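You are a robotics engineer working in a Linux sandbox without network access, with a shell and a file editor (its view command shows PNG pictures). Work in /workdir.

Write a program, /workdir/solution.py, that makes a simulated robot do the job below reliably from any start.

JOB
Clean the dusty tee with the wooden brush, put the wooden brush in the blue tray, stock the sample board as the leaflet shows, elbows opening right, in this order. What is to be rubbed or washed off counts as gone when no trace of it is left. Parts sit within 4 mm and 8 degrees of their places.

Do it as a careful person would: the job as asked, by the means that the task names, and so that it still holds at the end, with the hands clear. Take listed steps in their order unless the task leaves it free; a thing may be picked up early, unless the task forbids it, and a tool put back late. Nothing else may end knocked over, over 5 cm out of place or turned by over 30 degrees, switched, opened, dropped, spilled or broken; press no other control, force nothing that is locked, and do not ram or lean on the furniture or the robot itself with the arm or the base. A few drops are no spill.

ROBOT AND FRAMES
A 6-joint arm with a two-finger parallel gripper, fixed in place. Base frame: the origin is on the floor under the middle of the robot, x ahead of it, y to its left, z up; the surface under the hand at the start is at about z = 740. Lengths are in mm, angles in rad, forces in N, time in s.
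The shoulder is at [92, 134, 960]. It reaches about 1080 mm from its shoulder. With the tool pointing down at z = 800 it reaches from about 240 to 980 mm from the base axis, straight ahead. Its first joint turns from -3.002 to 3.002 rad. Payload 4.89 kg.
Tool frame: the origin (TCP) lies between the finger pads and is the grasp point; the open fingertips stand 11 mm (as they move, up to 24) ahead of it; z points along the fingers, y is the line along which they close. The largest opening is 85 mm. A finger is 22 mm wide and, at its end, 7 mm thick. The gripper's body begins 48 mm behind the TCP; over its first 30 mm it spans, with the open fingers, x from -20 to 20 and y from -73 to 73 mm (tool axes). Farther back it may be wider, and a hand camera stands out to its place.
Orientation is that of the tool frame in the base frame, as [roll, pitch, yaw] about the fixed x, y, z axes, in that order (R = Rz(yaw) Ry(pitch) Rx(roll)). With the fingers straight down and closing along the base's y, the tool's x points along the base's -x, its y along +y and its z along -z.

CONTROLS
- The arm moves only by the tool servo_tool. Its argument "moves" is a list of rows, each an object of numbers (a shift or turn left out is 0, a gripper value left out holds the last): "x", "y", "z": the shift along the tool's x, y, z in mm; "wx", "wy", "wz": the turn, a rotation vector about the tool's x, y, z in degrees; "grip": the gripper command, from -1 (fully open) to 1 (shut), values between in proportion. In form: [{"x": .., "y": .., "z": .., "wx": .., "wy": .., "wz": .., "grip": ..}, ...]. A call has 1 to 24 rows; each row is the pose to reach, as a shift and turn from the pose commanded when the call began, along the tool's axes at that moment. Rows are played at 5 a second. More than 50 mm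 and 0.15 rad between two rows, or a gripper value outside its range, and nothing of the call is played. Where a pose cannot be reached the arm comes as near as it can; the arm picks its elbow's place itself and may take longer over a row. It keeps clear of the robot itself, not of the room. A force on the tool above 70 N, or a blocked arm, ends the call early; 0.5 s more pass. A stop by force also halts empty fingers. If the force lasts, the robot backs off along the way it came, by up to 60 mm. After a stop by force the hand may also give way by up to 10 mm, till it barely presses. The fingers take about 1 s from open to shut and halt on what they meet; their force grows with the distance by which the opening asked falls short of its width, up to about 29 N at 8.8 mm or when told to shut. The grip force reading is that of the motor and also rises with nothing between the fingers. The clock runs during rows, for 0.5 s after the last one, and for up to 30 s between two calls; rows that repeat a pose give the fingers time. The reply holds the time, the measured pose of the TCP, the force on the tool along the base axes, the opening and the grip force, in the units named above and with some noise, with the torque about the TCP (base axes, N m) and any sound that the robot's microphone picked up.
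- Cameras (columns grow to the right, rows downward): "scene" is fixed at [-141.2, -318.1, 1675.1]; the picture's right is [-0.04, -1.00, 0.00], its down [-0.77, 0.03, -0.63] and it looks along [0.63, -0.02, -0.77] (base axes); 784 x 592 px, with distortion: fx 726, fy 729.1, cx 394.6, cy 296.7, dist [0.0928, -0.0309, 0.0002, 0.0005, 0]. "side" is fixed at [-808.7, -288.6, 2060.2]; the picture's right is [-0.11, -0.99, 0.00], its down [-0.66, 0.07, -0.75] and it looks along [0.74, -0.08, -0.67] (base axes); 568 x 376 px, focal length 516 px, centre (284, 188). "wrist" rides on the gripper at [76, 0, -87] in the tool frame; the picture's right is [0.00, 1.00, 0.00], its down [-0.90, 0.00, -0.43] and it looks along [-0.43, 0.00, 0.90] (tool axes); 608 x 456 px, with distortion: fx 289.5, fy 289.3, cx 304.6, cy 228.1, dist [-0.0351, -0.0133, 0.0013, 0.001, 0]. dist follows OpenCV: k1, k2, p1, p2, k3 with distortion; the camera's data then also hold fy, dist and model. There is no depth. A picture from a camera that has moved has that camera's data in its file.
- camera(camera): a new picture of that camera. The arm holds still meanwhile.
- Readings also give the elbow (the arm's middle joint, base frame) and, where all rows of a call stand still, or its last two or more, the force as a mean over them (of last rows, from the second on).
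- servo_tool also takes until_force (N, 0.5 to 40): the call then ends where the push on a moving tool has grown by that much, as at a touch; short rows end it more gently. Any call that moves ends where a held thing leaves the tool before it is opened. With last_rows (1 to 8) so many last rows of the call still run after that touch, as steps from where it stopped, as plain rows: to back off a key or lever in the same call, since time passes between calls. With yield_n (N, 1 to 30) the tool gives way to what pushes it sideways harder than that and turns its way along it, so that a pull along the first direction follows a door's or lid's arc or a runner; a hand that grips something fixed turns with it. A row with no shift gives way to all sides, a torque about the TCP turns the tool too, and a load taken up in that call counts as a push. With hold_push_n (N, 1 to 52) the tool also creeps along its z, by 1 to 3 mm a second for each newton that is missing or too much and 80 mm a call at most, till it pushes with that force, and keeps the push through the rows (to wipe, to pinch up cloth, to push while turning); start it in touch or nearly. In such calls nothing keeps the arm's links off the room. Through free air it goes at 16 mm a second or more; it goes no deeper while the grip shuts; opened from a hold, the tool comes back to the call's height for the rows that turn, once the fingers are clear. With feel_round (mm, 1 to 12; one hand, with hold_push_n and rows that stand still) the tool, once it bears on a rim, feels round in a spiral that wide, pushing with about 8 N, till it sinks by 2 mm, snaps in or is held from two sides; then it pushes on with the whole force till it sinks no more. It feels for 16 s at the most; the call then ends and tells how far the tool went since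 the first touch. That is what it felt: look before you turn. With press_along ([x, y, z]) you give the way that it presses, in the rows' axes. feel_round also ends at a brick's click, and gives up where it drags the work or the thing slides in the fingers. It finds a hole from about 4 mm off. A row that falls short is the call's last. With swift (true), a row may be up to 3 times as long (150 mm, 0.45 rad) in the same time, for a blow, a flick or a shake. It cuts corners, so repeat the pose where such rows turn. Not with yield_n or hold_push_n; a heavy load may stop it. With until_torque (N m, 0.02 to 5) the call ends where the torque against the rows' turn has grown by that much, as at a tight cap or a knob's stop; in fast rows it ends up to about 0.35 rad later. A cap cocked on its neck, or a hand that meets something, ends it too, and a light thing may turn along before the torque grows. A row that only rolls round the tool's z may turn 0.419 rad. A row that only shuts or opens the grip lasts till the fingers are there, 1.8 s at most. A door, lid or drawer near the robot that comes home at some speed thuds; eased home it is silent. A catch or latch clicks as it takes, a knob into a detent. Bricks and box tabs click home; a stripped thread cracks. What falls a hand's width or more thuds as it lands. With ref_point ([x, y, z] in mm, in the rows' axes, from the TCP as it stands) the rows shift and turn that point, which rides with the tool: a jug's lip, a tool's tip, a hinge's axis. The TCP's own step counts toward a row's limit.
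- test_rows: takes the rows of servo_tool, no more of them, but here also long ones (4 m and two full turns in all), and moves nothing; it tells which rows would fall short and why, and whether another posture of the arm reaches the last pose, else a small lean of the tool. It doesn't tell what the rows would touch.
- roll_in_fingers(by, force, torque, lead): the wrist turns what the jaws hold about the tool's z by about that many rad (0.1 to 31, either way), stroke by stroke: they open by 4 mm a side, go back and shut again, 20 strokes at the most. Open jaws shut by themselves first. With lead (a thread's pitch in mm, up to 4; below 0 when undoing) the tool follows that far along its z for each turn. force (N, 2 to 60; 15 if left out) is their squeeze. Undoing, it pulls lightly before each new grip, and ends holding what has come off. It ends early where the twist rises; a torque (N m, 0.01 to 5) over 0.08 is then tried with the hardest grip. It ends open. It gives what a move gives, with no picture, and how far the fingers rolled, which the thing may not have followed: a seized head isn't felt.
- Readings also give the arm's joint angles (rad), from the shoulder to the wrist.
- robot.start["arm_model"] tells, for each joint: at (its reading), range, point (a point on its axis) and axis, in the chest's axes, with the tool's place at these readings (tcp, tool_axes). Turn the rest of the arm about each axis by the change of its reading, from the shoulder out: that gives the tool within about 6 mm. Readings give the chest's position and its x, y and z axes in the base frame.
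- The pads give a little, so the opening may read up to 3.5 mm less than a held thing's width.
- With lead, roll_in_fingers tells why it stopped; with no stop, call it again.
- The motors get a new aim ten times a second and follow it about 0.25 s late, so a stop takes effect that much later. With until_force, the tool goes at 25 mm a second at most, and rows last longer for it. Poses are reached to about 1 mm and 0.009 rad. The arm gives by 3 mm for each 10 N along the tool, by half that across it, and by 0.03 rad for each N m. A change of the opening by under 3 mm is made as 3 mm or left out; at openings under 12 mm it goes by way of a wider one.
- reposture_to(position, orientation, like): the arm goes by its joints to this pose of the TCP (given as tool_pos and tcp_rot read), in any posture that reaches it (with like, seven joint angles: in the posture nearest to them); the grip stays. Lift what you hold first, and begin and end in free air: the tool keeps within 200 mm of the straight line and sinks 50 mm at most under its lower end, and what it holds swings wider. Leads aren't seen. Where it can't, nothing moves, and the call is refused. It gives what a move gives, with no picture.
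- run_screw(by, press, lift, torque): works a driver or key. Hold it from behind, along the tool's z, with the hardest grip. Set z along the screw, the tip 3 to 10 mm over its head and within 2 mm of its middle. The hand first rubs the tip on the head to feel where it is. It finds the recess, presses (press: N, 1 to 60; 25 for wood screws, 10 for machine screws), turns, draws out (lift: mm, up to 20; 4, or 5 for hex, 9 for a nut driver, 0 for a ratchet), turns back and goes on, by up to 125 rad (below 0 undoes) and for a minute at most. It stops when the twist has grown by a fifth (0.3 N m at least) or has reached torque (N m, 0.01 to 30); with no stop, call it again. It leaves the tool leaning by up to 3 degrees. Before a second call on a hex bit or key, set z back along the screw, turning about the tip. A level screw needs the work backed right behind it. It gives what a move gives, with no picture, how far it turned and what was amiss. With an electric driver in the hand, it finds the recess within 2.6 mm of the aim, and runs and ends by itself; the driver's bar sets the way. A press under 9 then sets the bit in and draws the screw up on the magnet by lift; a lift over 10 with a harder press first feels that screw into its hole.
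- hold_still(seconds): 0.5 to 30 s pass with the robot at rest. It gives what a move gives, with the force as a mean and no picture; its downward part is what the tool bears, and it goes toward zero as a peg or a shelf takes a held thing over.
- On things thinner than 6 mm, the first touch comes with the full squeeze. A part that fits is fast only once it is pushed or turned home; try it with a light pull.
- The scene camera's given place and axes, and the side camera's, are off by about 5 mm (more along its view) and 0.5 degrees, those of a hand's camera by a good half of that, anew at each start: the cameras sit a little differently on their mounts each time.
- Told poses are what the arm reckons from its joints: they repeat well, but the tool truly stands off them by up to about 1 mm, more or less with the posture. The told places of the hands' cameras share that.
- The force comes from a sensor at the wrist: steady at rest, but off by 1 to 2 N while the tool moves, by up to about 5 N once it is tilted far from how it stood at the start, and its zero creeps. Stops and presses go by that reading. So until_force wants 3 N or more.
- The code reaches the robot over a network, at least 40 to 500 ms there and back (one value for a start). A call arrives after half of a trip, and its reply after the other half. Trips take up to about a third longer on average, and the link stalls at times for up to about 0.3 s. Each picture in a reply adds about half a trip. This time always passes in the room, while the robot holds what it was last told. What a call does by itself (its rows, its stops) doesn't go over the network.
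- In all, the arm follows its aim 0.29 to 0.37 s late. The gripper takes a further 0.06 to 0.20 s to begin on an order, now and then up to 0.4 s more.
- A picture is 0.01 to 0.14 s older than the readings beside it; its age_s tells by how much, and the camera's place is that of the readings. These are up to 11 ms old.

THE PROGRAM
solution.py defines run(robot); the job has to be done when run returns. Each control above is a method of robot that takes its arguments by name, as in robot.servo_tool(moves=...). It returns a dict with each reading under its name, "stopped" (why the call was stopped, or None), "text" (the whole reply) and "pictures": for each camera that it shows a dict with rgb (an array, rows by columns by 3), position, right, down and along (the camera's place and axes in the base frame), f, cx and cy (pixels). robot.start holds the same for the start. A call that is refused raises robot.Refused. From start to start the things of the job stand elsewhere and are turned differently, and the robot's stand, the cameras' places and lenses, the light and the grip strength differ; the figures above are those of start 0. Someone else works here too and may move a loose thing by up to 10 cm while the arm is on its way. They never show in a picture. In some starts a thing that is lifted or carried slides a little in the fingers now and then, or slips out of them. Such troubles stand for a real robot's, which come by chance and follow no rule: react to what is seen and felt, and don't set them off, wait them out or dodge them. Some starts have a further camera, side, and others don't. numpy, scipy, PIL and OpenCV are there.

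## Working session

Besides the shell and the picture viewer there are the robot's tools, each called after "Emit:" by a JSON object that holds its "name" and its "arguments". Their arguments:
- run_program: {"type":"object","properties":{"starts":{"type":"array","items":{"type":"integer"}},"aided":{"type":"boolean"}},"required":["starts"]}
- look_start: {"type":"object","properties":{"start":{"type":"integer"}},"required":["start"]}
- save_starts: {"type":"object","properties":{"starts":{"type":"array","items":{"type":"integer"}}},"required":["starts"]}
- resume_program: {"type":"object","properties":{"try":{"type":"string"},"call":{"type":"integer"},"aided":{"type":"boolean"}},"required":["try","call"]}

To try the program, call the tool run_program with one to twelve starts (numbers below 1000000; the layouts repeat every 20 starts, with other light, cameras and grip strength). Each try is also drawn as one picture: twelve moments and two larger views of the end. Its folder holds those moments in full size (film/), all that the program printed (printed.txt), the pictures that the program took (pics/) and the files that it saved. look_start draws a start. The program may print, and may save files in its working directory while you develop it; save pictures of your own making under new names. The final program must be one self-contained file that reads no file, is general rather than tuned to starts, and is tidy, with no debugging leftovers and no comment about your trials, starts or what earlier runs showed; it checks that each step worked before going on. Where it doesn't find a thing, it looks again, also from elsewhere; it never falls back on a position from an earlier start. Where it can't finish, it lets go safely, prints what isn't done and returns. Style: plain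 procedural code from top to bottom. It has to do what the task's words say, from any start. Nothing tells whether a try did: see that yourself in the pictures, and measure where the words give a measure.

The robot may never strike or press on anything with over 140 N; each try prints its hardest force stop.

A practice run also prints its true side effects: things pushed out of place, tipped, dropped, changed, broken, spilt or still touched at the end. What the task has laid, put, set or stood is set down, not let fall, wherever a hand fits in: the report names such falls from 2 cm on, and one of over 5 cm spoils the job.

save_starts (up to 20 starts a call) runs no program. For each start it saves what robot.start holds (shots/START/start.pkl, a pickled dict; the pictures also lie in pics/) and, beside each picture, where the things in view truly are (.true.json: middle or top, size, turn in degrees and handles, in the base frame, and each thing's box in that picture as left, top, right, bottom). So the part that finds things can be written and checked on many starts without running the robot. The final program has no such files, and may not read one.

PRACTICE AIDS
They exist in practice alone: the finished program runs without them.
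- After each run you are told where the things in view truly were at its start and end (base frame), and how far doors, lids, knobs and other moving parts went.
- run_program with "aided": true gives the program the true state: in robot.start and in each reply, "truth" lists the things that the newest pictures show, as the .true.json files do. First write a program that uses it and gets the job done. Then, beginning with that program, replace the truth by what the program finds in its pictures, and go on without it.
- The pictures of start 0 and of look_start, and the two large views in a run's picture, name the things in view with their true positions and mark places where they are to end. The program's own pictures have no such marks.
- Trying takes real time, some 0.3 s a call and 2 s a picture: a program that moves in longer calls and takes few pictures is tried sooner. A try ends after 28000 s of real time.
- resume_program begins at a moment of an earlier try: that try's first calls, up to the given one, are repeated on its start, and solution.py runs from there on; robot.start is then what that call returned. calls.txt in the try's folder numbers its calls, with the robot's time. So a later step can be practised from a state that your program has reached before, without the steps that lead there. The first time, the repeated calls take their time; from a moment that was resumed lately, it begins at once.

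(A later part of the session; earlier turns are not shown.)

View /workdir/v/end.png

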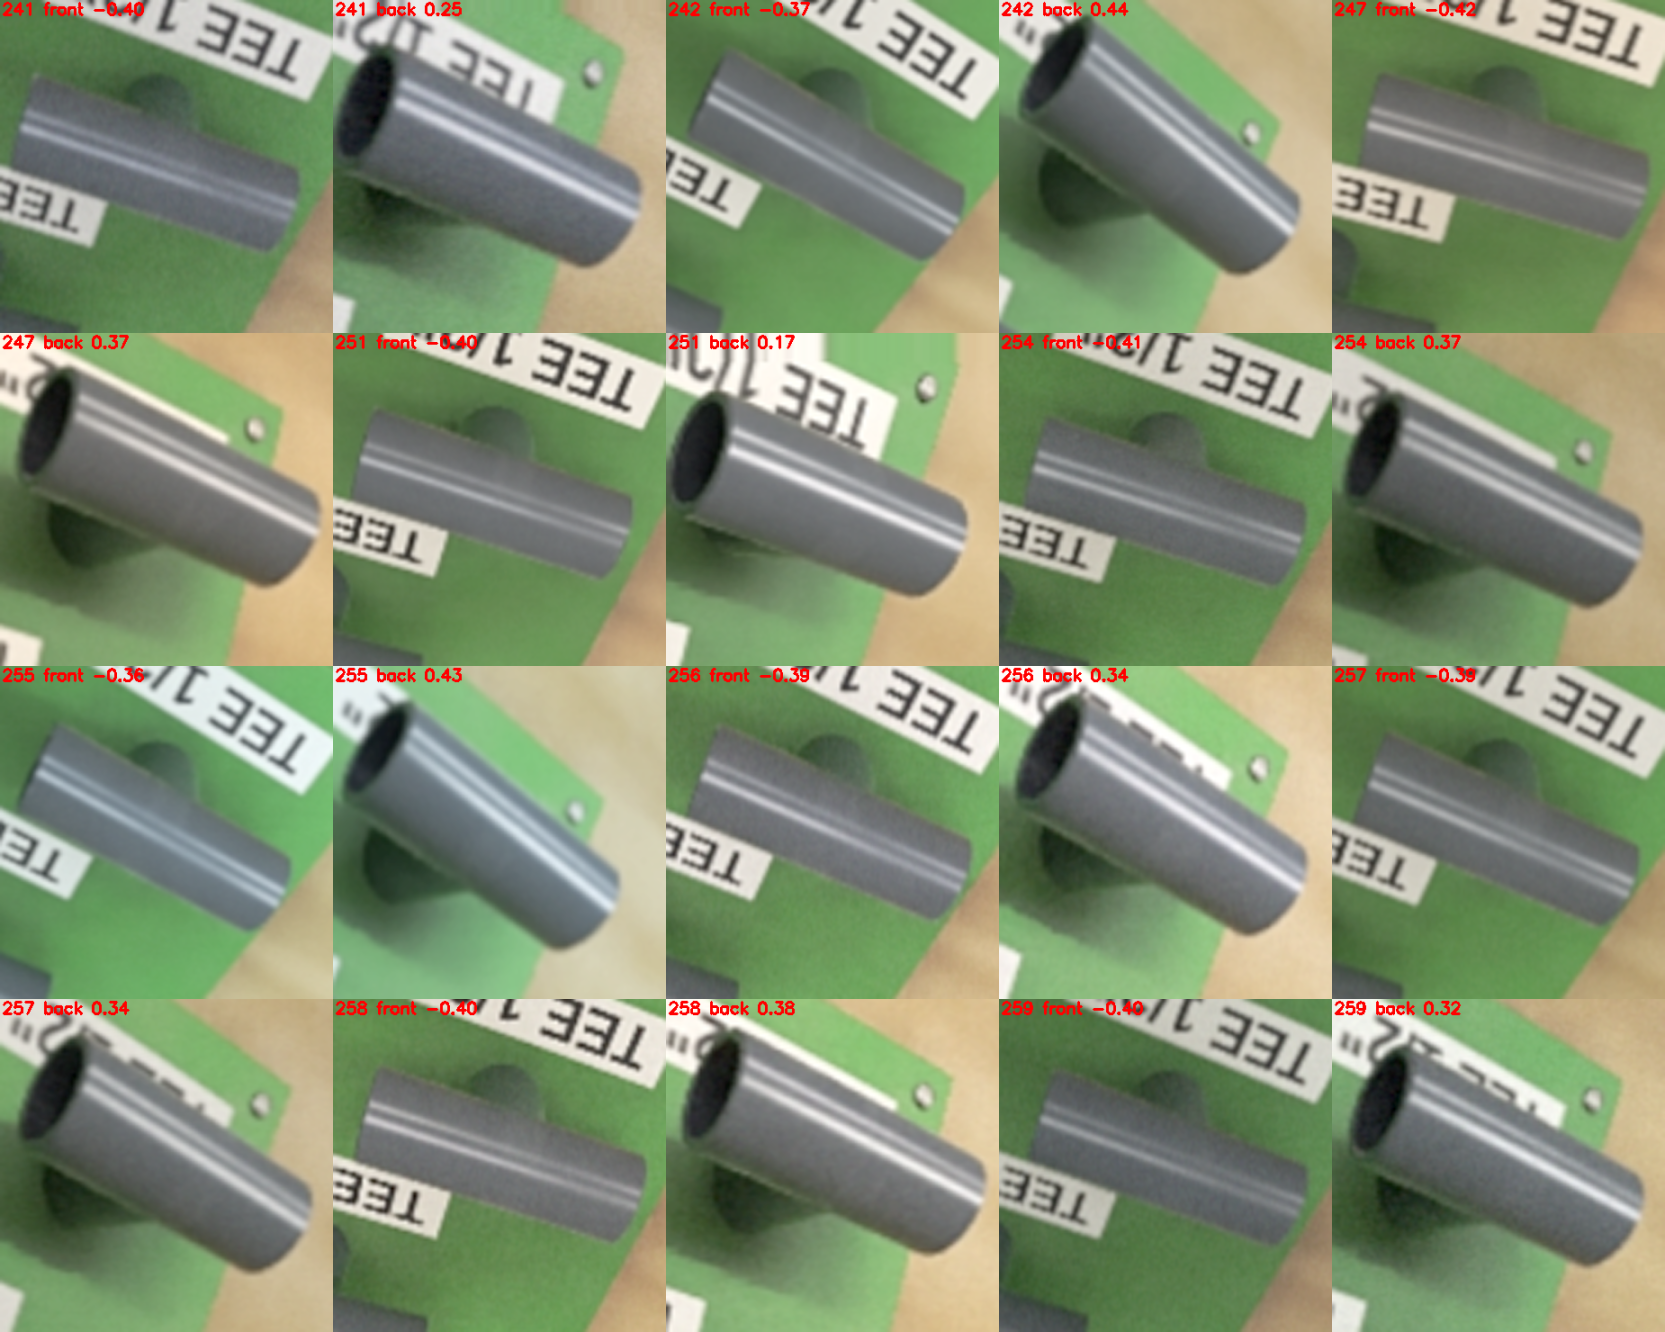

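View /workdir/v/a.png

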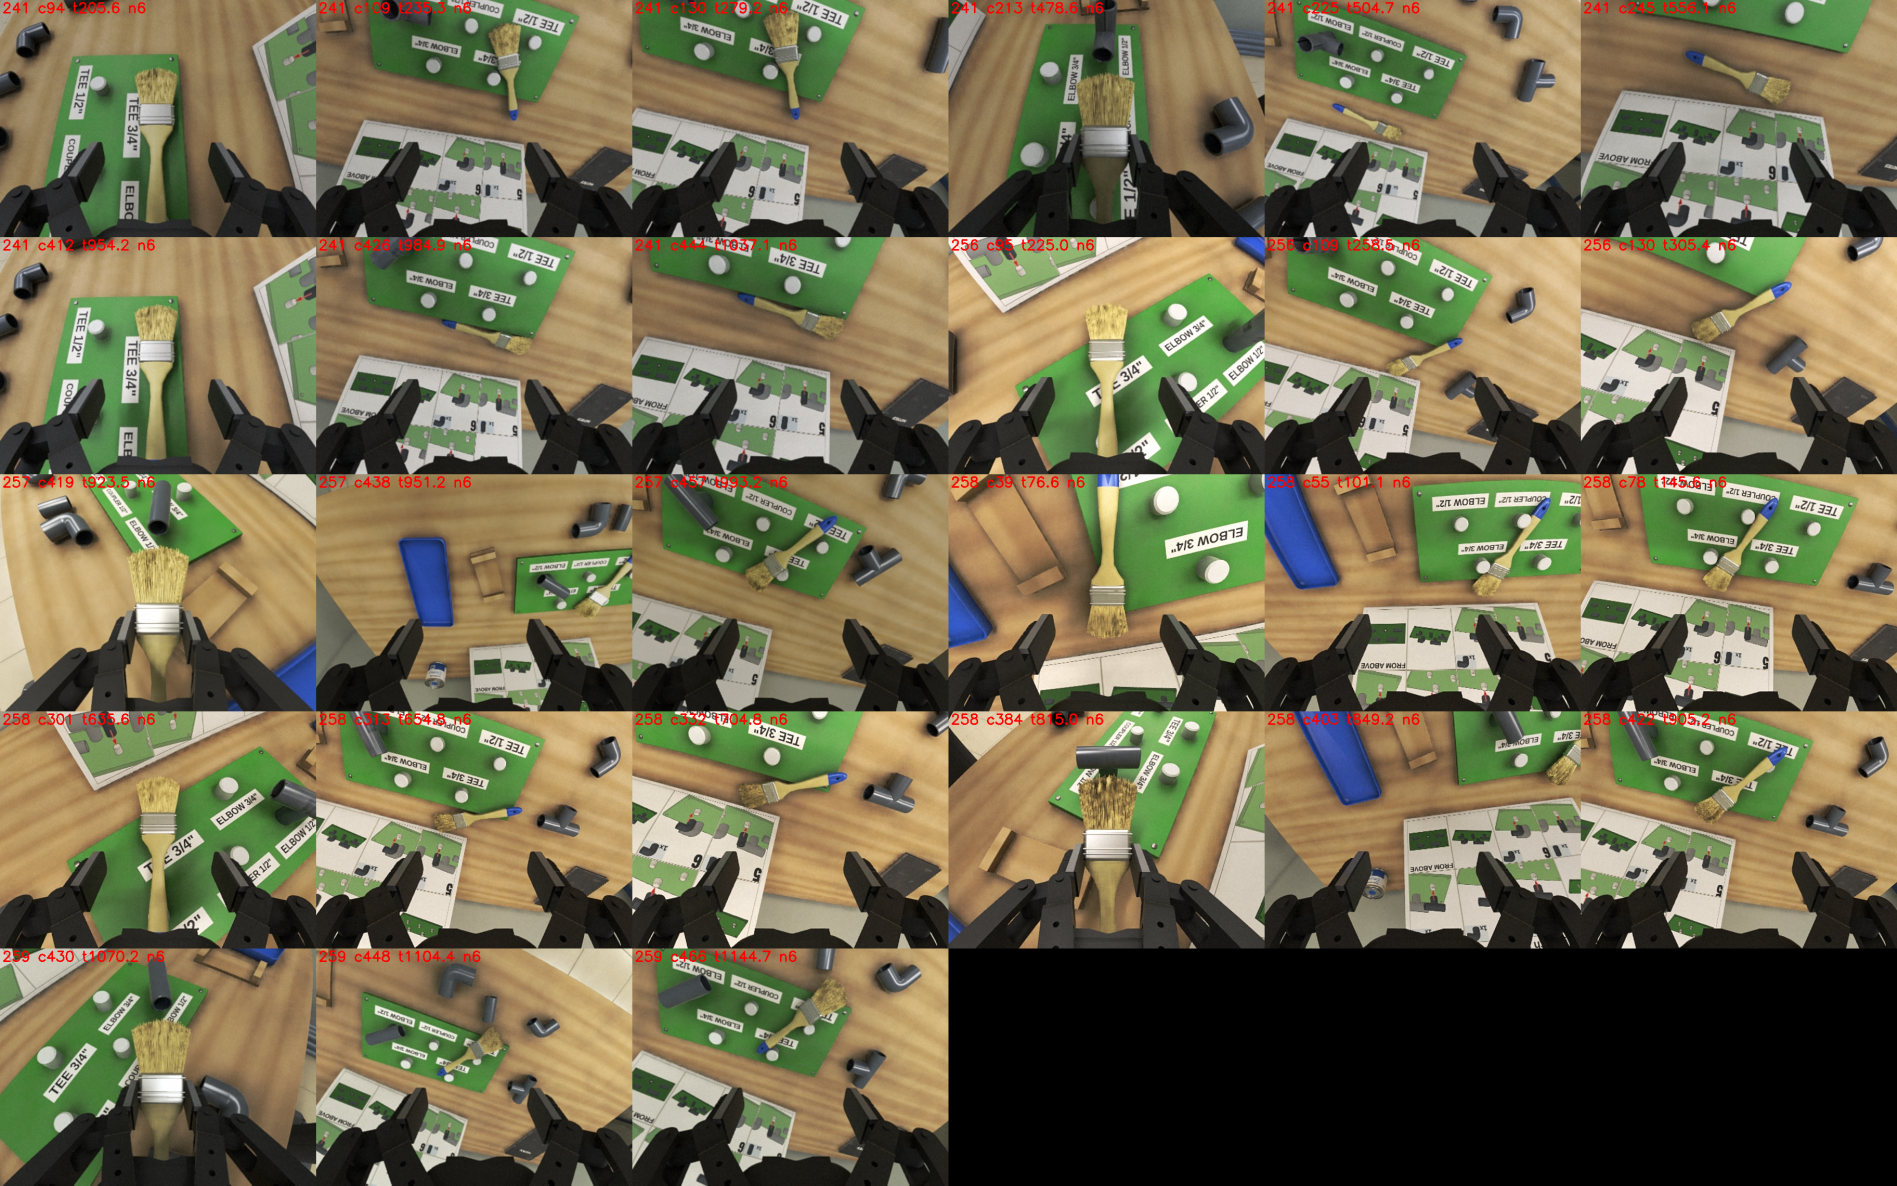

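```bash
cd /workdir && cmp solution.py final_064.py && echo SAME && wc -l solution.py && python3 -c "import ast;ast.parse(open('solution.py').read());print('parses')" && grep -nE "open\(|pickle|truth|np\.load|imread|imwrite|\.save\(" solution.py; grep -nE "^import|^from" solution.py; ls; ls -d */ | head -30
```

```text
SAME
1356 solution.py
parses
5:from contextlib import suppress
6:from functools import lru_cache
7:from itertools import product
9:import cv2
10:import numpy as np
11:from numpy.linalg import inv, norm
12:from scipy.ndimage import map_coordinates
13:from scipy.spatial.transform import Rotation
__pycache__
bore.py
build.sh
check_all.py
check_branch.py
check_end.py
check_final.py
collect.py
crops.py
dev.py
e1.py
e2.py
e30.py
e31.py
e32.py
e34.py
ed.py
events.py
exp1.py
exp20.py
exp30.py
exp31.py
exp32.py
exp33.py
expc.py
expv.py
final_063.py
final_064.py
geo.py
insp.py
lib0.py
lib1.py
measure.py
mkres.py
mkres2.py
montage.py
pics
plantest.py
rim.py
rimv.py
runs
shots
slips.py
solution.py
src
src_bak044
src_bak050
src_bak054
start0
t1.py
t10.py
t11.py
t12.py
t13.py
t14.py
t15.py
t16.py
t17.py
t18.py
t19.py
t2.py
t20.py
t21.py
t22.py
t23.py
t24.py
t3.py
t30.py
t31.py
t33.py
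t4.py
t5.py
t6.py
t7.py
t8.py
t9.py
tail.py
tail_fault.py
teeview.py
v
__pycache__/
pics/
runs/
shots/
src/
src_bak044/
src_bak050/
src_bak054/
start0/
v/
```

```bash
cd /workdir && grep -nE "#" solution.py | grep -iE "start [0-9]|trial|run [0-9]|earlier run|debug|todo" ; find . -maxdepth 3 -type d -name "*065*" | head -20
```

```text
./runs/065_start255
./runs/065_start259
./runs/065_start256
./runs/065_start242
./runs/065_start241
./runs/065_start251
./runs/065_start254
./runs/065_start247
./runs/065_start258
./runs/065_start257
```

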